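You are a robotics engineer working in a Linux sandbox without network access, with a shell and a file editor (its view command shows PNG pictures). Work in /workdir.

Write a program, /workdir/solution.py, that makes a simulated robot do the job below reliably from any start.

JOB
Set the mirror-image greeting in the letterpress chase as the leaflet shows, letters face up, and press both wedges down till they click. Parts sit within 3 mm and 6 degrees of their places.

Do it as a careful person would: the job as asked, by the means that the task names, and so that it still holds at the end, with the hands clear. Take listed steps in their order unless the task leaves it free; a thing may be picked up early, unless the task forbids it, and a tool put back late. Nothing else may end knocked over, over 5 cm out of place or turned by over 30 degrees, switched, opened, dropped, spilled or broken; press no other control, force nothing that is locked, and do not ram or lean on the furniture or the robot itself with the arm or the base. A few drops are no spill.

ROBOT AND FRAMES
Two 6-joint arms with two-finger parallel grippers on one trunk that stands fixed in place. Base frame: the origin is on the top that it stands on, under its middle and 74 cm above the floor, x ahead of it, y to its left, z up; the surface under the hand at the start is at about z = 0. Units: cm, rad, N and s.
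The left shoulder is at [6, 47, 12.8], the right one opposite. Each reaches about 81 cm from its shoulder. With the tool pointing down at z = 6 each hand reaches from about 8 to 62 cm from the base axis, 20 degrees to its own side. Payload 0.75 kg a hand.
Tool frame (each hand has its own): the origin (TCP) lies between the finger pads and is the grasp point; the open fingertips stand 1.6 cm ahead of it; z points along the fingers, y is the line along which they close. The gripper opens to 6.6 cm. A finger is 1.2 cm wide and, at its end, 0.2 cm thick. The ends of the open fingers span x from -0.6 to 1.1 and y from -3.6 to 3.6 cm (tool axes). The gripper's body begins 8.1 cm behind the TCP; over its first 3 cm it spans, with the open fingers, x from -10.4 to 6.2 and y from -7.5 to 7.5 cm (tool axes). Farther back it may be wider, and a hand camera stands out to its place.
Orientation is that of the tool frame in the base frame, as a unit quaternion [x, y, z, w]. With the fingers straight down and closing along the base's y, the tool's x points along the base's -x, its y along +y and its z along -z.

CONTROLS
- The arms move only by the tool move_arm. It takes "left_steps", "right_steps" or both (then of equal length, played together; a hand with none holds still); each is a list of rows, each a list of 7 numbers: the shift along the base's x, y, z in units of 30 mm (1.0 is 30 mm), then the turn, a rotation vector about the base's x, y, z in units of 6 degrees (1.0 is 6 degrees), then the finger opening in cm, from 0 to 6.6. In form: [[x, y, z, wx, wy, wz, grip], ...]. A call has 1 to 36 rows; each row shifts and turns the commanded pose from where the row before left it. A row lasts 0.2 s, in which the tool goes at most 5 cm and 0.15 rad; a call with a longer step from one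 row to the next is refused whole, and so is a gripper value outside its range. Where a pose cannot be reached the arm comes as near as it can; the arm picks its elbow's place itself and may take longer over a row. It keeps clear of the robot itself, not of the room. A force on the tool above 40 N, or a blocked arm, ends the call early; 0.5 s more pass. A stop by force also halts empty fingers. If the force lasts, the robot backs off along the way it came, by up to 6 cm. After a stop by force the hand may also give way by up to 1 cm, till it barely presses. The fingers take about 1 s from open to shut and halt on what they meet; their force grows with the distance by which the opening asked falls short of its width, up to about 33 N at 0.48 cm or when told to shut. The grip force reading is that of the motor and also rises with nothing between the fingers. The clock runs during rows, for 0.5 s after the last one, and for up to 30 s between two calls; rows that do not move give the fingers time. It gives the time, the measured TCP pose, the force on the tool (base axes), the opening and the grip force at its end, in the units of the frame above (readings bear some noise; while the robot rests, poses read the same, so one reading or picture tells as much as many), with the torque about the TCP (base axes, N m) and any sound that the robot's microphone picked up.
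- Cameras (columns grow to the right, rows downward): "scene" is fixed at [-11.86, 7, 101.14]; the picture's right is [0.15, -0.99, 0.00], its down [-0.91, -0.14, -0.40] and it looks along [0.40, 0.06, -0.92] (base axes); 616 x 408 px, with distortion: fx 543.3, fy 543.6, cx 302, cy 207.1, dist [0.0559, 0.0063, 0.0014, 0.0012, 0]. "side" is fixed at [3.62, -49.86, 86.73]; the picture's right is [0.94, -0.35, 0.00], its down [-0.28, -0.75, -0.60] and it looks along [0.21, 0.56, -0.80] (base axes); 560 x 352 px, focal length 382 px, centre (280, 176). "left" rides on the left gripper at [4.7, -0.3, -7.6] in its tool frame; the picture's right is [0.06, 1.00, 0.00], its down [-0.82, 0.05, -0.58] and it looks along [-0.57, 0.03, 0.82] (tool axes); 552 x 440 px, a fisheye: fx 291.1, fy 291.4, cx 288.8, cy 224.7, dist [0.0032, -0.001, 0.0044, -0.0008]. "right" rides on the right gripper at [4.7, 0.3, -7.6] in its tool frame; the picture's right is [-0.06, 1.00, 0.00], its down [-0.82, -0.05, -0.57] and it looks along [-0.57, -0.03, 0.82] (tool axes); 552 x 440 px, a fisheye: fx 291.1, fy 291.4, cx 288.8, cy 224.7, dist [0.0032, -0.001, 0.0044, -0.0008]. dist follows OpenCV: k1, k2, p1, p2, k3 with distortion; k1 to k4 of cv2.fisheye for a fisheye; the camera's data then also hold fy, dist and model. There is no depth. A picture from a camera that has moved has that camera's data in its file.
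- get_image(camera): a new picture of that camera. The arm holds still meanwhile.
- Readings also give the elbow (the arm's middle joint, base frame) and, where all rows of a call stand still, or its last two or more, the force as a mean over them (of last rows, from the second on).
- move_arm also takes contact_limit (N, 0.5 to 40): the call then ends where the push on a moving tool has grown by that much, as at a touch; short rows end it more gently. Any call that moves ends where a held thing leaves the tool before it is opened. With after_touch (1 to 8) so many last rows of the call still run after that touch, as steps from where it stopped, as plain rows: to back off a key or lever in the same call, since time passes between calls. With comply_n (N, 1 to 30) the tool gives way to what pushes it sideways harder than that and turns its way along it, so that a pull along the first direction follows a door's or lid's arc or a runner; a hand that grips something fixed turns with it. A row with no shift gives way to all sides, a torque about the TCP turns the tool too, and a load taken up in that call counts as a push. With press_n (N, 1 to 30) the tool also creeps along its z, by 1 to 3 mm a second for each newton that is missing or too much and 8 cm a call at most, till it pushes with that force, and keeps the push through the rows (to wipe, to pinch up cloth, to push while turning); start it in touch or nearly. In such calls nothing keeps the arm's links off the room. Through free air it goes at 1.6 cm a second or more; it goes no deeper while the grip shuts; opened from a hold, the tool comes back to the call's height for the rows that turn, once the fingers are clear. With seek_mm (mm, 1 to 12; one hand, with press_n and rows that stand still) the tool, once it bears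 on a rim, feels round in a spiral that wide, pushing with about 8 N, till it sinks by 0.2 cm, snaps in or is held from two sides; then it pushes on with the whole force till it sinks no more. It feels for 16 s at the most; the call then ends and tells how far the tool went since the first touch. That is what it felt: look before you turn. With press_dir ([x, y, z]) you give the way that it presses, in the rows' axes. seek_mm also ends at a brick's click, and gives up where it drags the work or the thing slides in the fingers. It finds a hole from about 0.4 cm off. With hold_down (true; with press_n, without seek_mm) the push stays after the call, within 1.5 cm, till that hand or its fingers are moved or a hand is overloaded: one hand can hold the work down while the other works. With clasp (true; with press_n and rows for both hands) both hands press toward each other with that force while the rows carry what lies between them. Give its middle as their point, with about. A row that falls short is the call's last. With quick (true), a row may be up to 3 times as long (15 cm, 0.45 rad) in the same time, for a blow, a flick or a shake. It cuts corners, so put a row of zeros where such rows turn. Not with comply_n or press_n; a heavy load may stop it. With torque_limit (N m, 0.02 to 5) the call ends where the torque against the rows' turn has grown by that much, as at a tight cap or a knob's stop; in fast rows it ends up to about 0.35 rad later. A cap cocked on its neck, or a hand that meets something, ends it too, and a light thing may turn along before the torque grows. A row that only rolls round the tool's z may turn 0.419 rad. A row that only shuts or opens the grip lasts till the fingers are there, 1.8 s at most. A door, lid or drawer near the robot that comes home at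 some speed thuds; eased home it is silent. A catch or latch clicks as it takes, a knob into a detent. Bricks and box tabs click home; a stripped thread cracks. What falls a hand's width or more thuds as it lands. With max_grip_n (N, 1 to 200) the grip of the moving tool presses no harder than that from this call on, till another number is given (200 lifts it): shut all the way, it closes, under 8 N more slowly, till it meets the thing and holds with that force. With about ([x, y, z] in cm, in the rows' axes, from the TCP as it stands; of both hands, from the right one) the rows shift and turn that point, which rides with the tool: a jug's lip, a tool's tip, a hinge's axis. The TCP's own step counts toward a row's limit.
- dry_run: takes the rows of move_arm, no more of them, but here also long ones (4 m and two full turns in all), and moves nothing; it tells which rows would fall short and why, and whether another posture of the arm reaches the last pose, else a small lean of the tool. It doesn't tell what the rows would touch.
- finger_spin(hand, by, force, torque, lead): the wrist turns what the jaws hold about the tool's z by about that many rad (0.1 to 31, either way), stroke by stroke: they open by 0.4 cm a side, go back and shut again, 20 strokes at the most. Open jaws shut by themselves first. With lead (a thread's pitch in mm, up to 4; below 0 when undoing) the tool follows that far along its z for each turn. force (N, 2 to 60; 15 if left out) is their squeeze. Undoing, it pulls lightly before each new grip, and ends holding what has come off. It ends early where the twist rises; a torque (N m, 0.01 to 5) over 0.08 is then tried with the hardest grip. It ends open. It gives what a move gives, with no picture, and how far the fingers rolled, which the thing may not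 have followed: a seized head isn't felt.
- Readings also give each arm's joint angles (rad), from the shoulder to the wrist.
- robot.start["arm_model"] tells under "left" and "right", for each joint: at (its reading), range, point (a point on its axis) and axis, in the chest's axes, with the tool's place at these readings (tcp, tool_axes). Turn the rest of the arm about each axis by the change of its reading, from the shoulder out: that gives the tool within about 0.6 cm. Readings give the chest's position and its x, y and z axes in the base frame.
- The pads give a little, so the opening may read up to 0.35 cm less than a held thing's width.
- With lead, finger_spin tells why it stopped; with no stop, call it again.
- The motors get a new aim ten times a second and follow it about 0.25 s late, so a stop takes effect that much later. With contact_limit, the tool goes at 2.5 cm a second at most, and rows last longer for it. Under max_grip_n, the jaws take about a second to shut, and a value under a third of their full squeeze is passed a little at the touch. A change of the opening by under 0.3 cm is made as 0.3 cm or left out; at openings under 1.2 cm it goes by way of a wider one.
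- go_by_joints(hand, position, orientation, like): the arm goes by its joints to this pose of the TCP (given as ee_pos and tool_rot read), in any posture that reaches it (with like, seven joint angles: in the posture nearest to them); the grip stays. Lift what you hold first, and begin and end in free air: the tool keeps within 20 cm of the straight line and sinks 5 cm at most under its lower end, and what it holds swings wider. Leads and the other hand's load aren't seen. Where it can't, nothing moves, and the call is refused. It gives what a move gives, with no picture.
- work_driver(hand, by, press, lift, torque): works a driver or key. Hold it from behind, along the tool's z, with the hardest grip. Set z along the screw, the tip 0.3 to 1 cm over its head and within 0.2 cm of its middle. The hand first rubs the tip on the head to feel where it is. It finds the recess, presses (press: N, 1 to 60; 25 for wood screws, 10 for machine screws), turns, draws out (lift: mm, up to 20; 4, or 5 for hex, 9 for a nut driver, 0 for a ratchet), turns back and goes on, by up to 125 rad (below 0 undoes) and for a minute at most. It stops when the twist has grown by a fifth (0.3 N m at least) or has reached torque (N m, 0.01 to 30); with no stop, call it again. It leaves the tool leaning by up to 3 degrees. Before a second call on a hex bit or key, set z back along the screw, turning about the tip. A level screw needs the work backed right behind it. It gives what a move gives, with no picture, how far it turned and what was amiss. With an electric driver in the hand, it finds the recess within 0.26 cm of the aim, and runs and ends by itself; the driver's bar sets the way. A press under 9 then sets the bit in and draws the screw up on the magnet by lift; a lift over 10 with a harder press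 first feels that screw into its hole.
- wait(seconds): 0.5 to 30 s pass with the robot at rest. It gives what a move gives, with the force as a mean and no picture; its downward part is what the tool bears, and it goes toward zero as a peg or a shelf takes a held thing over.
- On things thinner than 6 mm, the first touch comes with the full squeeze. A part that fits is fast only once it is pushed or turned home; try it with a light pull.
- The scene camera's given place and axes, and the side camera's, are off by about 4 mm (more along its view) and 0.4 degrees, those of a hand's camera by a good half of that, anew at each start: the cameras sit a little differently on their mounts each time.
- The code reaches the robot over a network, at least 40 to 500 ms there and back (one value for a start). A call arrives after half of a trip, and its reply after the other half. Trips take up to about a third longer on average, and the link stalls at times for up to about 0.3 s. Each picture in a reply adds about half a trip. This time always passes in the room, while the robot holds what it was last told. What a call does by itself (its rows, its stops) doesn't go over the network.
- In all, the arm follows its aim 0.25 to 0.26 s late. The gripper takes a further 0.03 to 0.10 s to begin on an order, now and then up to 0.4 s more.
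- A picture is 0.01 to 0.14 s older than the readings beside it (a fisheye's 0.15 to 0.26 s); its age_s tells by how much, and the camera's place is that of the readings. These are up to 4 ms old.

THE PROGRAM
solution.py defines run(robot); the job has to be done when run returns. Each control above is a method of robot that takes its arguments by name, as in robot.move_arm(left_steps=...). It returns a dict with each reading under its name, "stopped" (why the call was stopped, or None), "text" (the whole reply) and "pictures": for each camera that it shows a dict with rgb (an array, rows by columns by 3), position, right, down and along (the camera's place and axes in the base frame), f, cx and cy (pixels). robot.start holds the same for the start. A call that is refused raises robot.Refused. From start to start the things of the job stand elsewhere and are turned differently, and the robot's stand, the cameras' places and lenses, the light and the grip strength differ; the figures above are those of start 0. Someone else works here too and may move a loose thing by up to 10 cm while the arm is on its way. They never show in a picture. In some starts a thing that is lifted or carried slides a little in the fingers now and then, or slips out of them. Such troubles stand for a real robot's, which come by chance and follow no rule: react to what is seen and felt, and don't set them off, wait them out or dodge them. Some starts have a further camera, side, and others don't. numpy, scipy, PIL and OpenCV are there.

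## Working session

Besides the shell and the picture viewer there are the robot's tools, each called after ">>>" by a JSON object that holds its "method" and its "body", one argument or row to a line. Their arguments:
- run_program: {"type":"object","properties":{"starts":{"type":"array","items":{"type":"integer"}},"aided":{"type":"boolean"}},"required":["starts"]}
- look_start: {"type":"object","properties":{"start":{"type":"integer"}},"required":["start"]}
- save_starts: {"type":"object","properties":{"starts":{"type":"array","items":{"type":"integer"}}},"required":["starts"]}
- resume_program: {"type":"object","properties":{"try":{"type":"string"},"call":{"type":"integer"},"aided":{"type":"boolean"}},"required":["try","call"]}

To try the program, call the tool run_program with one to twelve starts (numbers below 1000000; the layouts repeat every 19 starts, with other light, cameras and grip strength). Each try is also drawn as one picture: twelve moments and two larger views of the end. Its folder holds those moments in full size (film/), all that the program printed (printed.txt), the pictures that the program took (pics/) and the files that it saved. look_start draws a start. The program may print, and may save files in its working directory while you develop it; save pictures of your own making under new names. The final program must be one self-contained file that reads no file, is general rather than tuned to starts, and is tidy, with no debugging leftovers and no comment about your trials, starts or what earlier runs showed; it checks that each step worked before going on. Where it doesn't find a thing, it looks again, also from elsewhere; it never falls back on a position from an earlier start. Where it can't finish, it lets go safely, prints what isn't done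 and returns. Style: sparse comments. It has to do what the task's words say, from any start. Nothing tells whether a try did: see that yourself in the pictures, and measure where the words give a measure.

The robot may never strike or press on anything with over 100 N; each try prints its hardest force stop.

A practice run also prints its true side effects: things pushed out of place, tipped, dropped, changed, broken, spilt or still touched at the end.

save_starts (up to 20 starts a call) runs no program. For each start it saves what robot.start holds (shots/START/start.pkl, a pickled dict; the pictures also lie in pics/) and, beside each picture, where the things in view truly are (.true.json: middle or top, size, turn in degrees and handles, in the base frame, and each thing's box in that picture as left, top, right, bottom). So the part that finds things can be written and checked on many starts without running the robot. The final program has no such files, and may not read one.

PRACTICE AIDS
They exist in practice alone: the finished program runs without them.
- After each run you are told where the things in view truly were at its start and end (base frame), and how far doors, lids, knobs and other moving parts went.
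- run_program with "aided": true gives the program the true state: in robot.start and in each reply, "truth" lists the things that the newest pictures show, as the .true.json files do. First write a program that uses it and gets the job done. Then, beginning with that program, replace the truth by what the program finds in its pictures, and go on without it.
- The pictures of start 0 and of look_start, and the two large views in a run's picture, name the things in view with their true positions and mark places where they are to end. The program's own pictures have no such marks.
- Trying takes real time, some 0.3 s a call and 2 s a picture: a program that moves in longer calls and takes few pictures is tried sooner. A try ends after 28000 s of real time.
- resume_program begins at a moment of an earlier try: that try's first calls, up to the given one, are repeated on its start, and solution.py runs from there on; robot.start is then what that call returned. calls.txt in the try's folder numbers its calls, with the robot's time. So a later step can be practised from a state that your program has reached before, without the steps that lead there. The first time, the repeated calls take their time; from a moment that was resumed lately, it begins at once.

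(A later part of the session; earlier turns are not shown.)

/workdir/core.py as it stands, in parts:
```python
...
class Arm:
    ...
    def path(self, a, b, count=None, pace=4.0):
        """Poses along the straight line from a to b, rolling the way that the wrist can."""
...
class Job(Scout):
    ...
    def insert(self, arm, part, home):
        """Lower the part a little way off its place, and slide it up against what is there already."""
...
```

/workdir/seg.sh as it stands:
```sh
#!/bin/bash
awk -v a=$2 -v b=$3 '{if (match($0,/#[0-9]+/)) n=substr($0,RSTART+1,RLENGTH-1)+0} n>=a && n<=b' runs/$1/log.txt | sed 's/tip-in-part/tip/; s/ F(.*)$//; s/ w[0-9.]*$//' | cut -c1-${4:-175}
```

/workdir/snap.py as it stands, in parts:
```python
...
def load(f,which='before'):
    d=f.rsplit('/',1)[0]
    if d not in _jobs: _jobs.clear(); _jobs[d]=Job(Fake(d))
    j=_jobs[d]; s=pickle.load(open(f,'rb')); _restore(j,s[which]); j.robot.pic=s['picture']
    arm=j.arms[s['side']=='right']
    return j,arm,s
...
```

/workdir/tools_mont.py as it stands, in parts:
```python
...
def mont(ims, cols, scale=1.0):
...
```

>>> {"method": "run_program", "body": {
  "starts": [200,201,202,203,204,205,206,207,208,209]
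}}

```text
start 200: the program ran to its end; ended at 721 s after 442 calls; force stops 0; side effects: none; picture: runs/017_start200/film.png
truly, at the start (base frame, cm): letterpress chase middle [37.8, 4.4, 1.0], turned -121.0 degrees; type letter k block middle [23.7, 27.9, 1.2], turned 172.0 degrees; type letter n block middle [26.4, 35.2, 1.2], turned -103.0 degrees; type letter a block middle [31.3, 21.2, 1.2], turned -36.0 degrees; type letter h block middle [42.2, 31.6, 1.2], turned -70.0 degrees; type letter t block middle [12.2, 8.3, 1.2], turned -41.0 degrees; heart ornament middle [34.6, 34.3, 1.2], turned 53.0 degrees; type letter u block middle [46.8, 20.5, 1.2], turned 73.0 degrees; type letter o block middle [41.7, 38.4, 1.2], turned 36.0 degrees; type letter y block middle [37.8, 23.1, 1.2], turned 116.0 degrees; flower ornament middle [19.6, 3.0, 1.2], turned -14.0 degrees; long spacing bar middle [25.1, -25.3, 0.8], turned 7.0 degrees; long spacing bar middle [46.5, -15.9, 0.8], turned -87.0 degrees; short spacing bar middle [19.4, -8.6, 0.8], turned -122.0 degrees; long locking wedge middle [35.0, -14.4, 1.1], turned 27.0 degrees; short locking wedge middle [17.4, -18.0, 1.1], turned 97.0 degrees
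truly, at the end (base frame, cm): letterpress chase middle [37.8, 4.4, 1.0], turned -121.0 degrees; type letter k block middle [45.1, 8.0, 2.0], turned -121.0 degrees; type letter n block middle [43.8, 5.8, 2.0], turned -121.0 degrees; type letter a block middle [42.5, 3.7, 2.0], turned -121.0 degrees; type letter h block middle [41.2, 1.6, 2.0], turned 59.0 degrees; type letter t block middle [40.0, -0.4, 2.0], turned -121.0 degrees; heart ornament middle [41.2, 10.4, 2.0], turned -121.0 degrees; type letter u block middle [39.9, 8.2, 2.0], turned -121.0 degrees; type letter o block middle [38.7, 6.4, 2.0], turned -121.0 degrees; type letter y block middle [37.6, 4.5, 2.0], turned -121.0 degrees; flower ornament middle [36.3, 2.3, 2.0], turned 59.0 degrees; long spacing bar middle [36.7, 7.5, 1.6], turned 59.0 degrees; long spacing bar middle [40.7, 5.1, 1.6], turned -121.0 degrees; short spacing bar middle [36.4, -0.4, 1.6], turned -31.0 degrees; long locking wedge middle [34.9, 8.6, 1.9], turned 58.0 degrees; short locking wedge middle [35.2, -2.2, 1.9], turned -121.0 degrees
Done: the form is set and both wedges have clicked.

start 201: the program ran to its end; ended at 748 s after 508 calls; force stops 0; side effects: none; picture: runs/017_start201/film.png
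truly, at the start (base frame, cm): letterpress chase middle [40.1, -3.3, 1.0], turned -97.0 degrees; type letter k block middle [19.3, 29.1, 1.2], turned -170.0 degrees; type letter n block middle [32.5, 15.3, 1.2], turned -1.0 degrees; type letter a block middle [32.2, 24.7, 1.2], turned -167.0 degrees; type letter h block middle [50.2, 34.2, 1.2], turned -40.0 degrees; type letter t block middle [46.5, 28.8, 1.2], turned 73.0 degrees; heart ornament middle [20.6, 7.8, 1.2], turned -174.0 degrees; type letter u block middle [38.9, 25.5, 1.2], turned -36.0 degrees; type letter o block middle [19.7, 14.6, 1.2], turned 120.0 degrees; type letter y block middle [27.4, 15.6, 1.2], turned -15.0 degrees; flower ornament middle [39.6, 37.3, 1.2], turned 155.0 degrees; long spacing bar middle [21.0, -1.8, 0.8], turned 130.0 degrees; long spacing bar middle [23.8, -26.3, 0.8], turned -27.0 degrees; short spacing bar middle [33.8, -25.5, 0.8], turned -74.0 degrees; long locking wedge middle [24.0, -15.8, 1.1], turned 18.0 degrees; short locking wedge middle [53.7, -30.3, 1.1], turned 13.0 degrees
truly, at the end (base frame, cm): letterpress chase middle [40.1, -3.3, 1.0], turned -97.0 degrees; type letter k block middle [45.4, 2.9, 2.0], turned -97.0 degrees; type letter n block middle [45.0, 0.3, 2.0], turned -97.0 degrees; type letter a block middle [44.7, -2.1, 2.0], turned -97.0 degrees; type letter h block middle [44.4, -4.5, 2.0], turned -97.0 degrees; type letter t block middle [44.1, -6.9, 2.0], turned -97.0 degrees; heart ornament middle [40.8, 3.5, 2.0], turned -97.0 degrees; type letter u block middle [40.5, 1.0, 2.0], turned -97.0 degrees; type letter o block middle [40.2, -1.2, 2.0], turned -97.0 degrees; type letter y block middle [39.9, -3.3, 2.0], turned -97.0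 degrees; flower ornament middle [39.6, -5.9, 2.0], turned -97.0 degrees; long spacing bar middle [42.5, -1.5, 1.6], turned -97.0 degrees; long spacing bar middle [37.9, -1.0, 1.6], turned 83.0 degrees; short spacing bar middle [40.8, -8.3, 1.6], turned -7.0 degrees; long locking wedge middle [35.8, -0.7, 1.9], turned -98.0 degrees; short locking wedge middle [40.5, -10.4, 1.9], turned 82.0 degrees
Done: the form is set and both wedges have clicked.

start 202: the program ran to its end; ended at 764 s after 490 calls; force stops 0; side effects: none; picture: runs/017_start202/film.png
truly, at the start (base frame, cm): letterpress chase middle [32.4, 0.7, 1.0], turned -84.0 degrees; type letter k block middle [28.9, 31.0, 1.2], turned -9.0 degrees; type letter n block middle [18.3, 11.8, 1.2], turned 95.0 degrees; type letter a block middle [34.7, 16.2, 1.2], turned -80.0 degrees; type letter h block middle [14.7, 35.2, 1.2], turned 156.0 degrees; type letter t block middle [16.2, -0.9, 1.2], turned -176.0 degrees; heart ornament middle [35.8, 26.9, 1.2], turned -63.0 degrees; type letter u block middle [26.9, 19.5, 1.2], turned 135.0 degrees; type letter o block middle [16.9, 6.8, 1.2], turned -25.0 degrees; type letter y block middle [48.0, 6.9, 1.2], turned -141.0 degrees; flower ornament middle [16.0, -6.5, 1.2], turned -36.0 degrees; long spacing bar middle [47.4, -5.3, 0.8], turned 101.0 degrees; long spacing bar middle [33.2, -17.4, 0.8], turned -41.0 degrees; short spacing bar middle [35.4, -28.6, 0.8], turned 13.0 degrees; long locking wedge middle [22.3, -15.2, 1.1], turned 84.0 degrees; short locking wedge middle [45.7, -20.9, 1.1], turned 6.0 degrees
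truly, at the end (base frame, cm): letterpress chase middle [32.4, 0.7, 1.0], turned -84.0 degrees; type letter k block middle [36.1, 7.9, 2.0], turned -84.0 degrees; type letter n block middle [36.3, 5.3, 2.0], turned -84.0 degrees; type letter a block middle [36.6, 2.9, 2.0], turned -84.0 degrees; type letter h block middle [36.8, 0.5, 2.0], turned -84.0 degrees; type letter t block middle [37.0, -1.8, 2.0], turned -84.0 degrees; heart ornament middle [31.5, 7.5, 2.0], turned -84.0 degrees; type letter u block middle [31.7, 5.0, 2.0], turned -84.0 degrees; type letter o block middle [32.0, 2.8, 2.0], turned -84.0 degrees; type letter y block middle [32.2, 0.7, 2.0], turned -84.0 degrees; flower ornament middle [32.4, -1.9, 2.0], turned -84.0 degrees; long spacing bar middle [34.3, 3.0, 1.6], turned 96.0 degrees; long spacing bar middle [29.7, 2.5, 1.6], turned -84.0 degrees; short spacing bar middle [34.1, -4.0, 1.6], turned -174.0 degrees; long locking wedge middle [27.5, 2.3, 1.9], turned 96.0 degrees; short locking wedge middle [34.3, -6.1, 1.9], turned -85.0 degrees
Done: the form is set and both wedges have clicked.

start 203: the program ran to its end; ended at 669 s after 469 calls; force stops 0; side effects: none; picture: runs/017_start203/film.png
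truly, at the start (base frame, cm): letterpress chase middle [31.9, 0.0, 1.0], turned -90.0 degrees; type letter k block middle [16.7, 1.3, 1.2], turned 134.0 degrees; type letter n block middle [29.3, 19.7, 1.2], turned -32.0 degrees; type letter a block middle [29.3, 29.2, 1.2], turned 150.0 degrees; type letter h block middle [48.2, -3.3, 1.2], turned 39.0 degrees; type letter t block middle [10.8, 24.5, 1.2], turned 60.0 degrees; heart ornament middle [54.4, 24.0, 1.2], turned -75.0 degrees; type letter u block middle [47.7, 5.7, 1.2], turned 0.0 degrees; type letter o block middle [48.4, 25.0, 1.2], turned 167.0 degrees; type letter y block middle [19.2, 16.0, 1.2], turned -177.0 degrees; flower ornament middle [43.3, 17.9, 1.2], turned -38.0 degrees; long spacing bar middle [9.6, -11.1, 0.8], turned 112.0 degrees; long spacing bar middle [43.4, -23.1, 0.8], turned 127.0 degrees; short spacing bar middle [42.9, 5.0, 0.8], turned -94.0 degrees; long locking wedge middle [47.4, -9.8, 1.1], turned -54.0 degrees; short locking wedge middle [35.8, -23.1, 1.1], turned 175.0 degrees
truly, at the end (base frame, cm): letterpress chase middle [31.9, 0.0, 1.0], turned -90.0 degrees; type letter k block middle [36.3, 6.8, 2.0], turned -90.0 degrees; type letter n block middle [36.3, 4.2, 2.0], turned -90.0 degrees; type letter a block middle [36.3, 1.8, 2.0], turned -90.0 degrees; type letter h block middle [36.3, -0.7, 2.0], turned 90.0 degrees; type letter t block middle [36.3, -3.0, 2.0], turned -90.0 degrees; heart ornament middle [31.7, 6.8, 2.0], turned -90.0 degrees; type letter u block middle [31.7, 4.4, 2.0], turned -90.0 degrees; type letter o block middle [31.7, 2.2, 2.0], turned 90.0 degrees; type letter y block middle [31.7, 0.0, 2.0], turned -90.0 degrees; flower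 ornament middle [31.7, -2.5, 2.0], turned -90.0 degrees; long spacing bar middle [29.4, 2.1, 1.6], turned 90.0 degrees; long spacing bar middle [34.0, 2.1, 1.6], turned -90.0 degrees; short spacing bar middle [33.2, -4.8, 1.6], turned 180.0 degrees; long locking wedge middle [27.2, 2.0, 1.9], turned 89.0 degrees; short locking wedge middle [33.1, -7.0, 1.9], turned 90.0 degrees
Done: the form is set and both wedges have clicked.

start 204: the program ran to its end; ended at 717 s after 503 calls; force stops 0; side effects: none; picture: runs/017_start204/film.png
truly, at the start (base frame, cm): letterpress chase middle [30.2, 0.4, 1.0], turned -89.0 degrees; type letter k block middle [22.9, 26.6, 1.2], turned -103.0 degrees; type letter n block middle [10.0, 2.0, 1.2], turned -102.0 degrees; type letter a block middle [29.0, 37.7, 1.2], turned -55.0 degrees; type letter h block middle [32.1, 14.0, 1.2], turned -33.0 degrees; type letter t block middle [32.2, 22.6, 1.2], turned -96.0 degrees; heart ornament middle [28.7, 30.0, 1.2], turned 97.0 degrees; type letter u block middle [48.7, 24.2, 1.2], turned 131.0 degrees; type letter o block middle [43.0, -3.8, 1.2], turned 174.0 degrees; type letter y block middle [48.1, 12.7, 1.2], turned 42.0 degrees; flower ornament middle [41.4, 16.4, 1.2], turned 110.0 degrees; long spacing bar middle [29.9, -24.2, 0.8], turned -57.0 degrees; long spacing bar middle [43.9, -22.4, 0.8], turned 69.0 degrees; short spacing bar middle [45.0, -13.4, 0.8], turned -175.0 degrees; long locking wedge middle [11.9, -15.4, 1.1], turned -157.0 degrees; short locking wedge middle [46.4, 2.1, 1.1], turned 155.0 degrees
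truly, at the end (base frame, cm): letterpress chase middle [30.2, 0.4, 1.0], turned -89.0 degrees; type letter k block middle [34.5, 7.3, 2.0], turned -89.0 degrees; type letter n block middle [34.5, 4.7, 2.0], turned -89.0 degrees; type letter a block middle [34.6, 2.3, 2.0], turned -89.0 degrees; type letter h block middle [34.6, -0.2, 2.0], turned 91.0 degrees; type letter t block middle [34.7, -2.5, 2.0], turned -89.0 degrees; heart ornament middle [29.9, 7.2, 2.0], turned -89.0 degrees; type letter u block middle [29.9, 4.7, 2.0], turned -89.0 degrees; type letter o block middle [30.0, 2.6, 2.0], turned -89.0 degrees; type letter y block middle [30.0, 0.4, 2.0], turned -89.0 degrees; flower ornament middle [30.1, -2.2, 2.0], turned 91.0 degrees; long spacing bar middle [32.3, 2.5, 1.6], turned -89.0 degrees; long spacing bar middle [27.7, 2.4, 1.6], turned 91.0 degrees; short spacing bar middle [31.6, -4.5, 1.6], turned 1.0 degrees; long locking wedge middle [25.5, 2.3, 1.9], turned -90.0 degrees; short locking wedge middle [31.6, -6.6, 1.9], turned -89.0 degrees
Done: the form is set and both wedges have clicked.

start 205: the program ran to its end; ended at 959 s after 628 calls; force stops 0; side effects: none; picture: runs/017_start205/film.png
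truly, at the start (base frame, cm): letterpress chase middle [33.8, 1.7, 1.0], turned -98.0 degrees; type letter k block middle [38.3, 25.1, 1.2], turned -137.0 degrees; type letter n block middle [34.1, 42.4, 1.2], turned 124.0 degrees; type letter a block middle [47.7, 8.1, 1.2], turned -154.0 degrees; type letter h block middle [50.9, 32.2, 1.2], turned 142.0 degrees; type letter t block middle [45.7, -8.5, 1.2], turned 84.0 degrees; heart ornament middle [42.4, 31.2, 1.2], turned 123.0 degrees; type letter u block middle [37.9, 19.9, 1.2], turned -117.0 degrees; type letter o block middle [17.0, 33.1, 1.2], turned 1.0 degrees; type letter y block middle [22.0, 24.7, 1.2], turned -27.0 degrees; flower ornament middle [23.4, 16.0, 1.2], turned 64.0 degrees; long spacing bar middle [43.8, -19.5, 0.8], turned -71.0 degrees; long spacing bar middle [15.5, -27.2, 0.8], turned -156.0 degrees; short spacing bar middle [18.3, -0.8, 0.8], turned -24.0 degrees; long locking wedge middle [46.0, -1.5, 1.1], turned 78.0 degrees; short locking wedge middle [26.8, -19.0, 1.1], turned -153.0 degrees
truly, at the end (base frame, cm): letterpress chase middle [33.8, 1.7, 1.0], turned -98.0 degrees; type letter k block middle [39.1, 7.9, 2.0], turned -99.0 degrees; type letter n block middle [38.7, 5.3, 2.0], turned -99.0 degrees; type letter a block middle [38.3, 2.9, 2.0], turned -99.0 degrees; type letter h block middle [38.0, 0.4, 2.0], turned 81.0 degrees; type letter t block middle [37.7, -1.8, 2.0], turned -99.0 degrees; heart ornament middle [34.4, 8.5, 2.0], turned -98.0 degrees; type letter u block middle [34.1, 6.1, 2.0], turned -98.0 degrees; type letter o block middle [33.8, 3.9, 2.0], turned 82.0 degrees; type letter y block middle [33.4, 1.8, 2.0], turned -98.0 degrees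; flower ornament middle [33.0, -0.8, 2.0], turned -99.0 degrees; long spacing bar middle [36.1, 3.5, 1.6], turned 82.0 degrees; long spacing bar middle [31.4, 4.1, 1.6], turned 82.0 degrees; short spacing bar middle [34.3, -3.2, 1.6], turned 172.0 degrees; long locking wedge middle [35.5, -1.4, 3.8], turned 81.0 degrees; short locking wedge middle [26.8, -19.0, 1.1], turned -153.0 degrees
Stopped: could not find: long wedge
Not done: the long wedge is not in its place; the short wedge is not in its place; the long wedge has not clicked; the short wedge has not clicked

start 206: the program ran to its end; ended at 854 s after 516 calls; force stops 0; side effects: none; picture: runs/017_start206/film.png
truly, at the start (base frame, cm): letterpress chase middle [30.5, 4.0, 1.0], turned -164.0 degrees; type letter k block middle [20.6, 25.4, 1.2], turned 52.0 degrees; type letter n block middle [16.4, 30.3, 1.2], turned 94.0 degrees; type letter a block middle [34.7, 23.1, 1.2], turned -87.0 degrees; type letter h block middle [42.5, 25.6, 1.2], turned 20.0 degrees; type letter t block middle [26.5, 38.4, 1.2], turned -27.0 degrees; heart ornament middle [22.3, 17.4, 1.2], turned 68.0 degrees; type letter u block middle [39.2, 41.8, 1.2], turned -150.0 degrees; type letter o block middle [36.2, 34.7, 1.2], turned -93.0 degrees; type letter y block middle [35.4, 18.6, 1.2], turned 79.0 degrees; flower ornament middle [46.4, 18.3, 1.2], turned 54.0 degrees; long spacing bar middle [44.4, -1.6, 0.8], turned 90.0 degrees; long spacing bar middle [22.9, -28.3, 0.8], turned 158.0 degrees; short spacing bar middle [37.7, -22.2, 0.8], turned -13.0 degrees; long locking wedge middle [25.4, -12.1, 1.1], turned -90.0 degrees; short locking wedge middle [47.8, -22.4, 1.1],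 turned 173.0 degrees
truly, at the end (base frame, cm): letterpress chase middle [30.5, 4.0, 1.0], turned -164.0 degrees; type letter k block middle [38.2, 1.6, 2.0], turned -164.0 degrees; type letter n block middle [35.7, 0.9, 2.0], turned -164.0 degrees; type letter a block middle [33.4, 0.2, 2.0], turned -164.0 degrees; type letter h block middle [31.0, -0.4, 2.0], turned 16.0 degrees; type letter t block middle [28.8, -1.0, 2.0], turned -164.0 degrees; heart ornament middle [37.0, 6.0, 2.0], turned -164.0 degrees; type letter u block middle [34.6, 5.4, 2.0], turned -164.0 degrees; type letter o block middle [32.5, 4.8, 2.0], turned 16.0 degrees; type letter y block middle [30.4, 4.2, 2.0], turned -164.0 degrees; flower ornament middle [28.0, 3.5, 2.0], turned -164.0 degrees; long spacing bar middle [33.0, 2.5, 1.6], turned 16.0 degrees; long spacing bar middle [31.8, 7.0, 1.6], turned -164.0 degrees; short spacing bar middle [26.1, 1.5, 1.6], turned 106.0 degrees; long locking wedge middle [31.2, 9.0, 1.9], turned 15.0 degrees; short locking wedge middle [24.1, 0.9, 1.9], turned -163.0 degrees
Done: the form is set and both wedges have clicked.

start 207: the program ran to its end; ended at 989 s after 634 calls; force stops 0; side effects: none; picture: runs/017_start207/film.png
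truly, at the start (base frame, cm): letterpress chase middle [31.9, 5.0, 1.0], turned -90.0 degrees; type letter k block middle [31.1, 25.0, 1.2], turned 13.0 degrees; type letter n block middle [31.1, 41.7, 1.2], turned 42.0 degrees; type letter a block middle [44.6, 18.8, 1.2], turned -130.0 degrees; type letter h block middle [25.3, 23.4, 1.2], turned 20.0 degrees; type letter t block middle [12.2, 3.0, 1.2], turned -139.0 degrees; heart ornament middle [37.7, 34.2, 1.2], turned 133.0 degrees; type letter u block middle [42.5, 5.0, 1.2], turned 148.0 degrees; type letter o block middle [48.8, 32.7, 1.2], turned -12.0 degrees; type letter y block middle [20.7, 36.8, 1.2], turned 91.0 degrees; flower ornament middle [21.9, 29.8, 1.2], turned -152.0 degrees; long spacing bar middle [16.6, -24.3, 0.8], turned 4.0 degrees; long spacing bar middle [37.7, -15.9, 0.8], turned -61.0 degrees; short spacing bar middle [53.6, -23.5, 0.8], turned -111.0 degrees; long locking wedge middle [21.6, -11.6, 1.1], turned -41.0 degrees; short locking wedge middle [19.9, 1.4, 1.1], turned -54.0 degrees
truly, at the end (base frame, cm): letterpress chase middle [31.9, 5.0, 1.0], turned -90.0 degrees; type letter k block middle [36.3, 11.8, 2.0], turned -90.0 degrees; type letter n block middle [36.3, 9.2, 2.0], turned -90.0 degrees; type letter a block middle [36.3, 6.8, 2.0], turned -90.0 degrees; type letter h block middle [36.3, 4.3, 2.0], turned -90.0 degrees; type letter t block middle [36.3, 2.0, 2.0], turned -90.0 degrees; heart ornament middle [31.6, 11.8, 2.0], turned -90.0 degrees; type letter u block middle [31.6, 9.4, 2.0], turned -90.0 degrees; type letter o block middle [31.7, 7.2, 2.0], turned -90.0 degrees; type letter y block middle [31.7, 5.0, 2.0], turned -90.0 degrees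; flower ornament middle [31.7, 2.5, 2.0], turned -90.0 degrees; long spacing bar middle [29.3, 7.1, 1.6], turned -90.0 degrees; long spacing bar middle [34.0, 7.1, 1.6], turned 90.0 degrees; short spacing bar middle [33.2, 0.2, 1.6], turned -180.0 degrees; long locking wedge middle [27.3, 7.0, 1.9], turned -89.0 degrees; short locking wedge middle [33.1, -2.0, 1.9], turned -90.0 degrees
Done: the form is set and both wedges have clicked.

start 208: the program ran to its end; ended at 1232 s after 711 calls; force stops 0; side effects: none; picture: runs/017_start208/film.png
truly, at the start (base frame, cm): letterpress chase middle [21.9, 0.0, 1.0], turned -90.0 degrees; type letter k block middle [12.3, -16.7, 1.2], turned 84.0 degrees; type letter n block middle [37.7, -0.7, 1.2], turned -168.0 degrees; type letter a block middle [34.9, 29.3, 1.2], turned -96.0 degrees; type letter h block middle [16.2, 35.9, 1.2], turned 23.0 degrees; type letter t block middle [36.0, 15.7, 1.2], turned -99.0 degrees; heart ornament middle [8.7, 6.5, 1.2], turned 138.0 degrees; type letter u block middle [29.7, 20.0, 1.2], turned 15.0 degrees; type letter o block middle [16.7, 14.5, 1.2], turned 142.0 degrees; type letter y block middle [24.8, 30.4, 1.2], turned 16.0 degrees; flower ornament middle [8.4, -3.5, 1.2], turned 121.0 degrees; long spacing bar middle [23.0, -30.9, 0.8], turned -3.0 degrees; long spacing bar middle [37.3, -21.3, 0.8], turned 98.0 degrees; short spacing bar middle [20.3, -14.4, 0.8], turned -33.0 degrees; long locking wedge middle [20.9, -21.9, 1.1], turned -25.0 degrees; short locking wedge middle [35.6, -6.8, 1.1], turned 90.0 degrees
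truly, at the end (base frame, cm): letterpress chase middle [21.9, 0.0, 1.0], turned -90.0 degrees; type letter k block middle [26.3, 6.9, 2.0], turned -90.0 degrees; type letter n block middle [26.3, 4.3, 2.0], turned -90.0 degrees; type letter a block middle [26.3, 1.8, 2.0], turned -90.0 degrees; type letter h block middle [26.3, -0.6, 2.0], turned -90.0 degrees; type letter t block middle [26.3, -2.9, 2.0], turned -90.0 degrees; heart ornament middle [21.7, 6.9, 2.0], turned -90.0 degrees; type letter u block middle [21.7, 4.4, 2.0], turned -90.0 degrees; type letter o block middle [21.7, 2.2, 2.0], turned 90.0 degrees; type letter y block middle [21.7, 0.0, 2.0], turned -90.0 degrees; flower ornament middle [21.7, -2.5, 2.0], turned -90.0 degrees; long spacing bar middle [19.4, 2.1, 1.6], turned 90.0 degrees; long spacing bar middle [24.0, 2.1, 1.6], turned 90.0 degrees; short spacing bar middle [23.2, -4.8, 1.6], turned -180.0 degrees; long locking wedge middle [17.2, 2.0, 1.9], turned 90.0 degrees; short locking wedge middle [23.1, -7.0, 1.9], turned -90.0 degrees
Done: the form is set and both wedges have clicked.

start 209: the program ran to its end; ended at 644 s after 470 calls; force stops 0; side effects: none; picture: runs/017_start209/film.png
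truly, at the start (base frame, cm): letterpress chase middle [33.0, -1.2, 1.0], turned -95.0 degrees; type letter k block middle [42.8, 28.1, 1.2], turned -162.0 degrees; type letter n block middle [50.6, 30.7, 1.2], turned 90.0 degrees; type letter a block middle [19.4, 37.4, 1.2], turned -25.0 degrees; type letter h block middle [17.7, 12.8, 1.2], turned -48.0 degrees; type letter t block middle [36.7, 16.2, 1.2], turned -40.0 degrees; heart ornament middle [12.7, 20.0, 1.2], turned 39.0 degrees; type letter u block middle [13.1, 25.7, 1.2], turned -13.0 degrees; type letter o block middle [28.6, 22.3, 1.2], turned -144.0 degrees; type letter y block middle [46.7, 7.7, 1.2], turned -7.0 degrees; flower ornament middle [45.7, -11.1, 1.2], turned -171.0 degrees; long spacing bar middle [9.6, -20.2, 0.8], turned -107.0 degrees; long spacing bar middle [38.3, -20.3, 0.8], turned -137.0 degrees; short spacing bar middle [37.1, -27.7, 0.8], turned -177.0 degrees; long locking wedge middle [26.7, -16.8, 1.1], turned 20.0 degrees; short locking wedge middle [17.0, 2.3, 1.1], turned -48.0 degrees
truly, at the end (base frame, cm): letterpress chase middle [33.0, -1.2, 1.0], turned -95.0 degrees; type letter k block middle [37.9, 5.2, 2.0], turned -95.0 degrees; type letter n block middle [37.7, 2.6, 2.0], turned -95.0 degrees; type letter a block middle [37.5, 0.2, 2.0], turned -95.0 degrees; type letter h block middle [37.3, -2.3, 2.0], turned 85.0 degrees; type letter t block middle [37.1, -4.6, 2.0], turned -95.0 degrees; heart ornament middle [33.4, 5.6, 2.0], turned -95.0 degrees; type letter u block middle [33.2, 3.1, 2.0], turned -95.0 degrees; type letter o block middle [33.0, 0.9, 2.0], turned 85.0 degrees; type letter y block middle [32.8, -1.3, 2.0], turned -95.0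 degrees; flower ornament middle [32.6, -3.8, 2.0], turned -95.0 degrees; long spacing bar middle [35.3, 0.7, 1.6], turned 85.0 degrees; long spacing bar middle [30.7, 1.1, 1.6], turned -95.0 degrees; short spacing bar middle [33.8, -6.2, 1.6], turned 175.0 degrees; long locking wedge middle [28.5, 1.2, 1.9], turned 85.0 degrees; short locking wedge middle [33.6, -8.3, 1.9], turned -95.0 degrees
Done: the form is set and both wedges have clicked.
```

```bash
cd /workdir && cp solution.py final_v6.py; ls runs/017_start205 runs/017_start205/film; ls runs/017_start205/pics | wc -l; ls runs/017_start205/pics | tail -5; cat runs/017_start205/printed.txt; grep -v "move_arm$\|get_image$\|dry_run$" runs/017_start205/calls.txt | head -20; grep -c go_by runs/017_start20[578]/calls.txt
```

```text
runs/017_start205:
calls.txt
film
film.png
pics
printed.txt
solution.py

runs/017_start205/film:
00_0s.png
01_31s.png
02_74s.png
03_113s.png
04_167s.png
05_263s.png
06_372s.png
07_577s.png
08_676s.png
09_764s.png
10_890s.png
11_959s.png
434
671_right.png
674_right.json
674_right.png
678_scene.json
678_scene.png
Stopped: could not find: long wedge
Not done: the long wedge is not in its place; the short wedge is not in its place; the long wedge has not clicked; the short wedge has not clicked
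1 1.3 s go_by_joints
2 2.5 s go_by_joints
450 676.8 s go_by_joints
runs/017_start205/calls.txt:3
runs/017_start207/calls.txt:5
runs/017_start208/calls.txt:6
```

View /workdir/runs/017_start205/film.png

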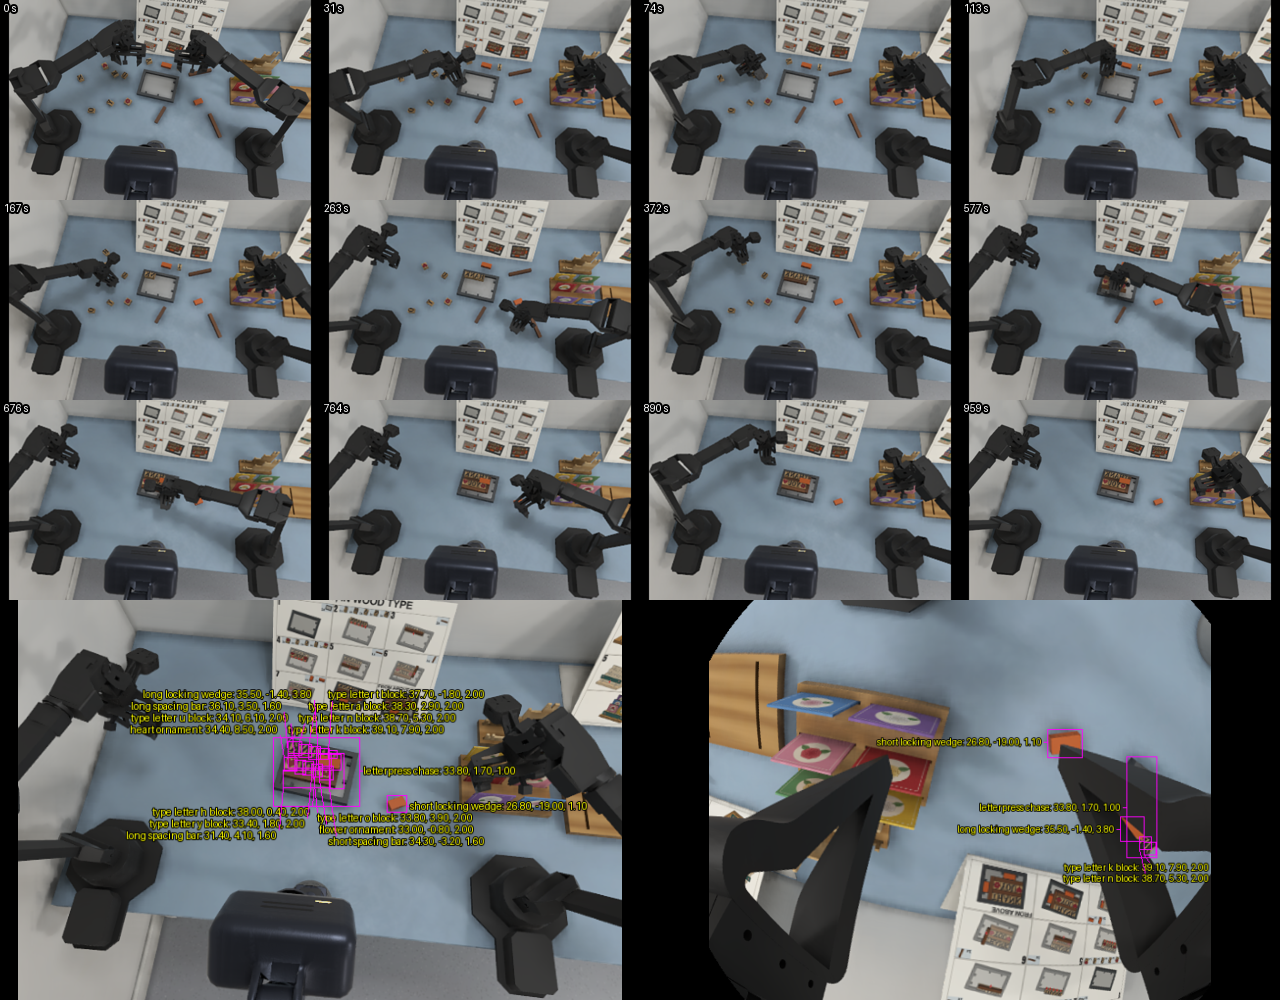

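```bash
cd /workdir && ls runs/017_start205/pics | grep png | awk -F_ '$1>455 && $1<530' | tr '\n' ' '; sed -n 440,460p runs/017_start205/calls.txt | tr '\n' ';'; cat tools_mont.py
```

```text
457_right.png 459_right.png 461_right.png 466_right.png 471_right.png 473_right.png 484_right.png 488_right.png 490_right.png 494_right.png 499_right.png 501_right.png 504_scene.png 506_left.png 508_left.png 510_left.png 512_left.png 514_left.png 516_left.png 518_left.png 520_left.png 522_left.png 524_left.png 526_left.png 528_left.png 440 659.9 s dry_run;441 663.9 s move_arm;442 664.1 s get_image;443 666.4 s move_arm;444 666.8 s get_image;445 668.7 s move_arm;446 670.4 s move_arm;447 672.4 s move_arm;448 672.6 s get_image;449 675.9 s move_arm;450 676.8 s go_by_joints;451 678.9 s move_arm;452 679.1 s get_image;453 682.4 s move_arm;454 682.7 s get_image;455 685.0 s move_arm;456 688.0 s move_arm;457 688.2 s get_image;458 690.2 s move_arm;459 690.4 s get_image;460 692.3 s move_arm;import cv2, numpy as np, sys, glob
def mont(ims, cols, scale=1.0):
    ims=[cv2.resize(i,None,fx=scale,fy=scale,interpolation=cv2.INTER_CUBIC if scale>1 else cv2.INTER_AREA) for i in ims]
    h=max(i.shape[0] for i in ims); w=max(i.shape[1] for i in ims)
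    rows=(len(ims)+cols-1)//cols
    out=np.zeros((rows*h,cols*w,3),np.uint8)
    for k,i in enumerate(ims):
        if i.ndim==2: i=np.dstack([i]*3)
        out[(k//cols)*h:(k//cols)*h+i.shape[0],(k%cols)*w:(k%cols)*w+i.shape[1]]=i
    return out
if __name__=='__main__':
    ims=[]
    for a in sys.argv[1:]:
        if not a.isdigit(): run=a; continue
        ims.append(cv2.imread('runs/%s/v%04d.jpg'%(run,int(a)))[:430])
    cv2.imwrite('tmp/a.png',mont(ims,2,.85))
```

```bash
cd /workdir && ./seg.sh 016_start105 122 256 200 | grep -v " go \| grip "
```

```text
  #122 look l ch:250/0.92 H:60/0.90 fl:14/0.57 H est(0.21 -0.09 0.00) y-0.8 t0.0 true(0.26 -0.12 0.00) y-1 t0
#122 t175 SET T
  plans [(2.7, 'r', 'in'), (3.2, 'r', 'in'), (4.8, 'l', 'in')]
#122 t175 PARK left
#125 t180 PICK right T (0.0 -0.0 3.0)lean16 yaw180
  #127 look r T:63/0.97 tip(-0.15 -0.15 5.32) lean15.7
  #129 look r T:63/0.81 tip(-0.15 0.22 3.21) lean16.2
  #133 look r T:49/0.69 tip(-0.07 -0.00 1.29) lean17.3
#133 t193 INSERT right T (3.0 4.4 0.8)
   #134 move_arm says: stopped in row 12 (right hand): the held thing left the tool; the commanded pose is now the measured one
#135 t198 LOSE T
#135 t198 SET T
#135 t198 INSPECT (37.8 -0.6 4.6)
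  #137 look r ch:377/0.87 T:46/0.85 +T T est(1.85 -8.15 -0.80) y18.6 t0.0 true(2.37 -7.85 0.00) y20 t0
  plans [(8.5, 'l', 'relay'), (8.5, 'l', 'relay'), (8.6, 'l', 'relay')]
#137 t200 PARK right
#140 t204 PICK left T (0.0 0.4 3.0)lean0 yaw90
  #142 look l ch:223/0.78 A:12/0.42 T:49/0.10 T est(1.85 -8.15 -0.80) y18.6 t0.0 true(2.37 -7.85 0.00) y20 t0 UNSEEN
#142 t208 CONFIRM T
#142 t208 INSPECT (32.0 2.3 0.0) T
  #145 look l ch:315/0.82 N:16/0.31 T:43/0.84 T est(2.42 -7.45 -0.80) y21.6 t0.0 true(2.37 -7.85 0.00) y20 t0
#145 t211 SET T
  plans [(2.1, 'r', 'in'), (3.2, 'r', 'in'), (4.2, 'r', 'in')]
#145 t211 PARK left
#148 t216 PICK right T (0.0 -0.0 3.0)lean16 yaw180
  #150 look r ch:245/0.76 T:51/0.63 T est(1.79 -7.90 -0.80) y20.0 t0.0 true(2.37 -7.85 0.00) y20 t0
  #152 look r ch:208/0.75 H:28/0.57 T:51/0.69 U:16/0.50 fl:23/0.61 T est(1.75 -7.88 -0.80) y20.3 t0.0 true(2.37 -7.85 0.00) y20 t0
#156 t228 SET T
  plans [(8.5, 'l', 'relay'), (8.6, 'l', 'relay'), (8.6, 'l', 'relay')]
#156 t228 PARK right
#160 t233 PICK left T (0.0 0.2 3.0)lean8 yaw90
  #162 look l ch:207/0.77 T:52/0.58 T est(2.33 -7.34 -0.80) y22.8 t0.0 true(2.37 -7.85 0.00) y20 t0
  #164 look l ch:176/0.81 A:12/0.42 T:57/0.11 T est(2.33 -7.34 -0.80) y22.8 t0.0 true(2.37 -7.85 0.00) y20 t0 UNSEEN
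#164 t240 CONFIRM T
#164 t240 INSPECT (32.4 1.4 0.0) T
  #167 look l ch:319/0.80 N:18/0.56 T:48/0.71 T est(2.34 -7.35 -0.80) y22.6 t0.0 true(2.37 -7.85 0.00) y20 t0
#167 t244 SET T
  plans [(4.9, 'l', 'in'), (5.2, 'l', 'in'), (5.9, 'l', 'in')]
#169 t244 PICK left T (-0.9 0.0 2.8)lean16 yaw180
  #171 look l ch:264/0.79 T:46/0.70 T est(2.24 -7.80 -0.80) y21.0 t0.0 true(2.37 -7.85 0.00) y20 t0
  #173 look l ch:246/0.78 T:46/0.65 T est(2.20 -7.77 -0.80) y21.2 t0.0 true(2.37 -7.85 0.00) y20 t0
#175 t256 SET T
  plans [(8.2, 'l', 'in'), (8.5, 'l', 'relay'), (8.7, 'l', 'relay')]
#177 t256 PICK left T (-0.2 0.0 3.0)lean24 yaw-0
  #181 look l ch:199/0.78 T:49/0.59 T est(3.03 -7.69 -0.80) y22.4 t0.0 true(2.37 -7.85 0.00) y20 t0
  #184 look l ch:90/0.62 H:27/0.52 T:47/0.23 fl:33/0.48 T est(3.04 -7.70 -0.80) y22.4 t0.0 true(2.37 -7.85 0.00) y20 t0 UNSEEN
#184 t273 CONFIRM T
#184 t273 INSPECT (31.8 1.0 0.0) T
  #187 look l ch:221/0.86 T:46/0.72 T est(2.71 -7.74 -0.80) y21.0 t0.0 true(2.37 -7.85 0.00) y20 t0
#187 t280 SET T
  plans [(7.1, 'l', 'in'), (7.7, 'l', 'in'), (19.6, 'r', 'in')]
#189 t280 PICK left T (-0.2 0.0 3.0)lean24 yaw-0
  #191 look l ch:187/0.78 A:27/0.56 T:48/0.56 T est(3.05 -7.71 -0.80) y20.0 t0.0 true(2.37 -7.85 0.00) y20 t0
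  #193 look l ch:89/0.64 H:27/0.56 T:40/0.57 fl:37/0.46 T est(3.12 -7.35 -0.80) y20.7 t0.0 true(2.37 -7.85 0.00) y20 t0
  #197 look l ch:175/0.65 A:18/0.44 T:25/0.00 b3:14/0.64 T est(3.18 -7.49 3.58) y20.8 t0.8 true(2.31 -7.77 4.40) y21 t1 tip(-0.02 0.00 1.43) lean24.0 UNSEEN
#197 t293 INSERT left T (3.0 4.4 0.8)
  #199 look l ch:178/0.90 T:26/0.00 b1:51/0.57 T est(0.65 -0.50 4.11) y-0.2 t0.4 true(-0.26 -0.57 5.00) y0 t1 tip(-0.02 0.00 1.43) lean24.0 UNSEEN
  #201 look l ch:177/0.90 T:26/0.00 b1:52/0.56 T est(0.74 -0.53 4.18) y-0.2 t0.1 true(-0.13 -0.60 5.00) y0 t0 tip(-0.02 0.00 1.43) lean24.0 UNSEEN
  #203 look l ch:178/0.91 T:26/0.00 b1:51/0.59 T est(0.59 -0.52 4.20) y-0.1 t0.0 true(-0.26 -0.57 5.10) y0 t0 tip(-0.02 0.00 1.43) lean24.0 UNSEEN
  #205 look l ch:176/0.90 T:24/0.00 b1:52/0.60 T est(0.73 -0.30 4.35) y-0.2 t0.7 true(-0.14 -0.38 5.20) y0 t1 tip(-0.02 0.00 1.43) lean24.0 UNSEEN
#205 t302 ABANDON left
#205 t302 PUT_DOWN left T (24.0 15.0 0.0)
  #207 look l ch:81/0.91 T:27/0.59 tip(0.05 0.00 1.77) lean24.7
#209 t309 RELEASE left
  #213 look l ch:106/0.79 H:19/0.58 T:63/0.90 fl:19/0.63 b2:13/0.46 tip(0.85 0.04 6.35) lean25.1
#213 t313 SET T
  plans [(8.1, 'l', 'relay'), (8.4, 'l', 'relay'), (8.4, 'l', 'relay')]
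#215 t313 PICK left T (0.4 0.0 3.0)lean0 yaw-0
  #217 look l ch:137/0.80 A:14/0.43 H:19/0.42 T:57/1.00 b2:12/0.50 tip(0.13 -0.14 5.91) lean0.9
  #219 look l ch:121/0.79 A:14/0.43 H:19/0.47 T:63/0.89 tip(-0.08 -0.03 3.02) lean0.1
  #223 look l ch:106/0.92 H:16/0.62 T:51/0.76 tip(-0.06 -0.00 1.30) lean2.1
#223 t325 PUT_DOWN left T (15.0 9.0 0.0)
  #225 look l T:51/0.78 tip(-0.05 -0.00 1.30) lean2.1
#227 t331 RELEASE left
  #231 look l ch:13/1.00 T:61/1.00 tip(-0.13 0.19 6.05) lean1.8
#231 t335 SET T
  plans [(2.1, 'r', 'in'), (3.1, 'r', 'in'), (5.1, 'r', 'in')]
#231 t335 PARK left
#235 t341 PICK right T (0.0 -0.0 3.0)lean16 yaw180
  #237 look r ch:22/0.82 T:63/0.95 tip(-0.27 0.46 5.23) lean15.4
  #239 look r T:63/0.78 tip(-0.05 0.20 3.08) lean16.0
  #243 look r ch:21/0.81 T:47/0.62 tip(0.03 -0.00 1.16) lean16.8
#243 t353 INSERT right T (3.0 4.4 0.8)
  #245 look r ch:199/0.84 H:13/0.31 T:35/0.86 U:21/0.57 T est(0.54 -0.30 4.61) y-0.4 t0.2 true(0.61 -0.27 4.60) y-1 t1 tip(0.02 -0.00 1.14) lean16.8
  #247 look r ch:187/0.88 T:40/0.72 U:23/0.61 b1:16/0.56 T est(0.73 -0.58 2.62) y0.2 t0.2 true(0.82 -0.62 2.60) y0 t1 tip(0.01 -0.00 1.12) lean16.7
  #250 look r ch:159/0.85 T:39/0.69 U:21/0.57 T est(0.03 -0.01 0.50) y-0.2 t0.8 true(0.01 -0.05 0.50) y0 t0 tip(-0.01 0.00 1.12) lean17.1
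#250 t361 RELEASE right
  #254 look r ch:321/0.92 T:56/0.82 T est(0.07 -0.03 0.00) y0.6 t0.0 true(0.15 -0.09 0.00) y0 t0
#254 t367 SET b1
  plans [(3.5, 'r', 'in'), (13.2, 'r', 'in'), (23.0, 'r', 'in')]
#256 t367 PICK right b1 (0.2 -0.0 2.5)lean24 yaw180
```

```bash
cd /workdir && grep go_by runs/017_start20[78]/calls.txt; python - <<'E'
import pickle,glob
s=pickle.load(open(sorted(glob.glob('runs/016_start105/s0137.pkl'))[0],'rb'))
for t in s['truth'][:7]: print(t)
E
python - <<'E'
import cv2, sys
sys.path.insert(0,'/workdir')
from tools_mont import mont
d='/workdir/runs/017_start205/pics/'
import os
L=sorted(f for f in os.listdir(d) if f.endswith('png'))
print([f for f in L if 440<int(f.split('_')[0])<462])
ims=[cv2.imread(d+f) for f in ('452_right.png','454_right.png','466_right.png','471_right.png') if os.path.exists(d+f)]
cv2.imwrite('/workdir/tmp/a.png',mont(ims,2,1))
E
```

```text
runs/017_start207/calls.txt:1 1.3 s go_by_joints
runs/017_start207/calls.txt:2 2.5 s go_by_joints
runs/017_start207/calls.txt:621 962.0 s go_by_joints
runs/017_start207/calls.txt:623 968.5 s go_by_joints
runs/017_start207/calls.txt:629 978.8 s go_by_joints
runs/017_start208/calls.txt:1 1.3 s go_by_joints
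runs/017_start208/calls.txt:2 2.7 s go_by_joints
runs/017_start208/calls.txt:696 1194.0 s go_by_joints
runs/017_start208/calls.txt:698 1200.8 s go_by_joints
runs/017_start208/calls.txt:704 1212.3 s go_by_joints
runs/017_start208/calls.txt:706 1219.2 s go_by_joints
{'name': 'letterpress chase', 'centre': [37.8, 4.4, 1.0], 'size': [19.2, 14.6, 2.0], 'yaw': -121.0, 'tilt': 0, 'foot_top_z': [0.0, 2.0]}
{'name': 'type letter k block', 'centre': [45.1, 7.9, 2.0], 'size': [2.7, 3.0, 2.3], 'yaw': -121.0, 'tilt': 0, 'foot_top_z': [0.8, 3.1]}
{'name': 'type letter n block', 'centre': [43.7, 5.7, 2.0], 'size': [2.5, 3.0, 2.3], 'yaw': -121.0, 'tilt': 0, 'foot_top_z': [0.8, 3.1]}
{'name': 'type letter a block', 'centre': [42.5, 3.6, 2.0], 'size': [2.4, 3.0, 2.3], 'yaw': -121.0, 'tilt': 0, 'foot_top_z': [0.8, 3.1]}
{'name': 'type letter h block', 'centre': [41.0, 1.4, 2.0], 'size': [2.6, 3.0, 2.3], 'yaw': -122.0, 'tilt': 0, 'foot_top_z': [0.8, 3.1]}
{'name': 'type letter t block', 'centre': [32.1, 1.6, 2.0], 'size': [2.0, 3.0, 2.3], 'yaw': -101.0, 'tilt': 0, 'foot_top_z': [0.8, 3.1]}
{'name': 'heart ornament', 'centre': [34.6, 34.3, 1.2], 'size': [2.7, 3.0, 2.3], 'yaw': 53.0, 'tilt': 0, 'foot_top_z': [0.0, 2.3]}
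['446_right.png', '451_right.png', '453_right.png', '457_right.png', '459_right.png', '461_right.png']
```

View /workdir/tmp/a.png

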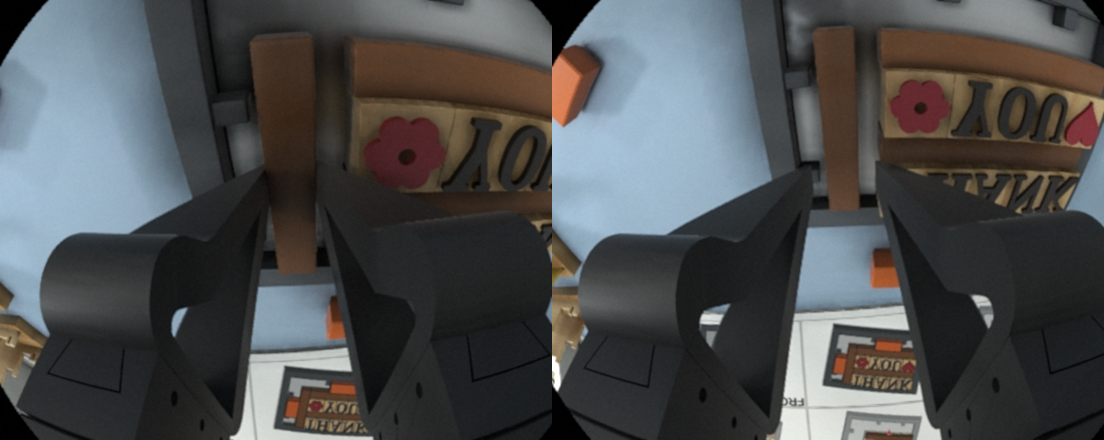

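```bash
cd /workdir && python - <<'E'
import cv2, sys
from tools_mont import mont
d='/workdir/runs/017_start205/pics/'
ims=[cv2.imread(d+f) for f in ('494_right.png','499_right.png','501_right.png','506_left.png')]
cv2.imwrite('/workdir/tmp/a.png',mont(ims,2,1))
E
```

```text
(no output)
```

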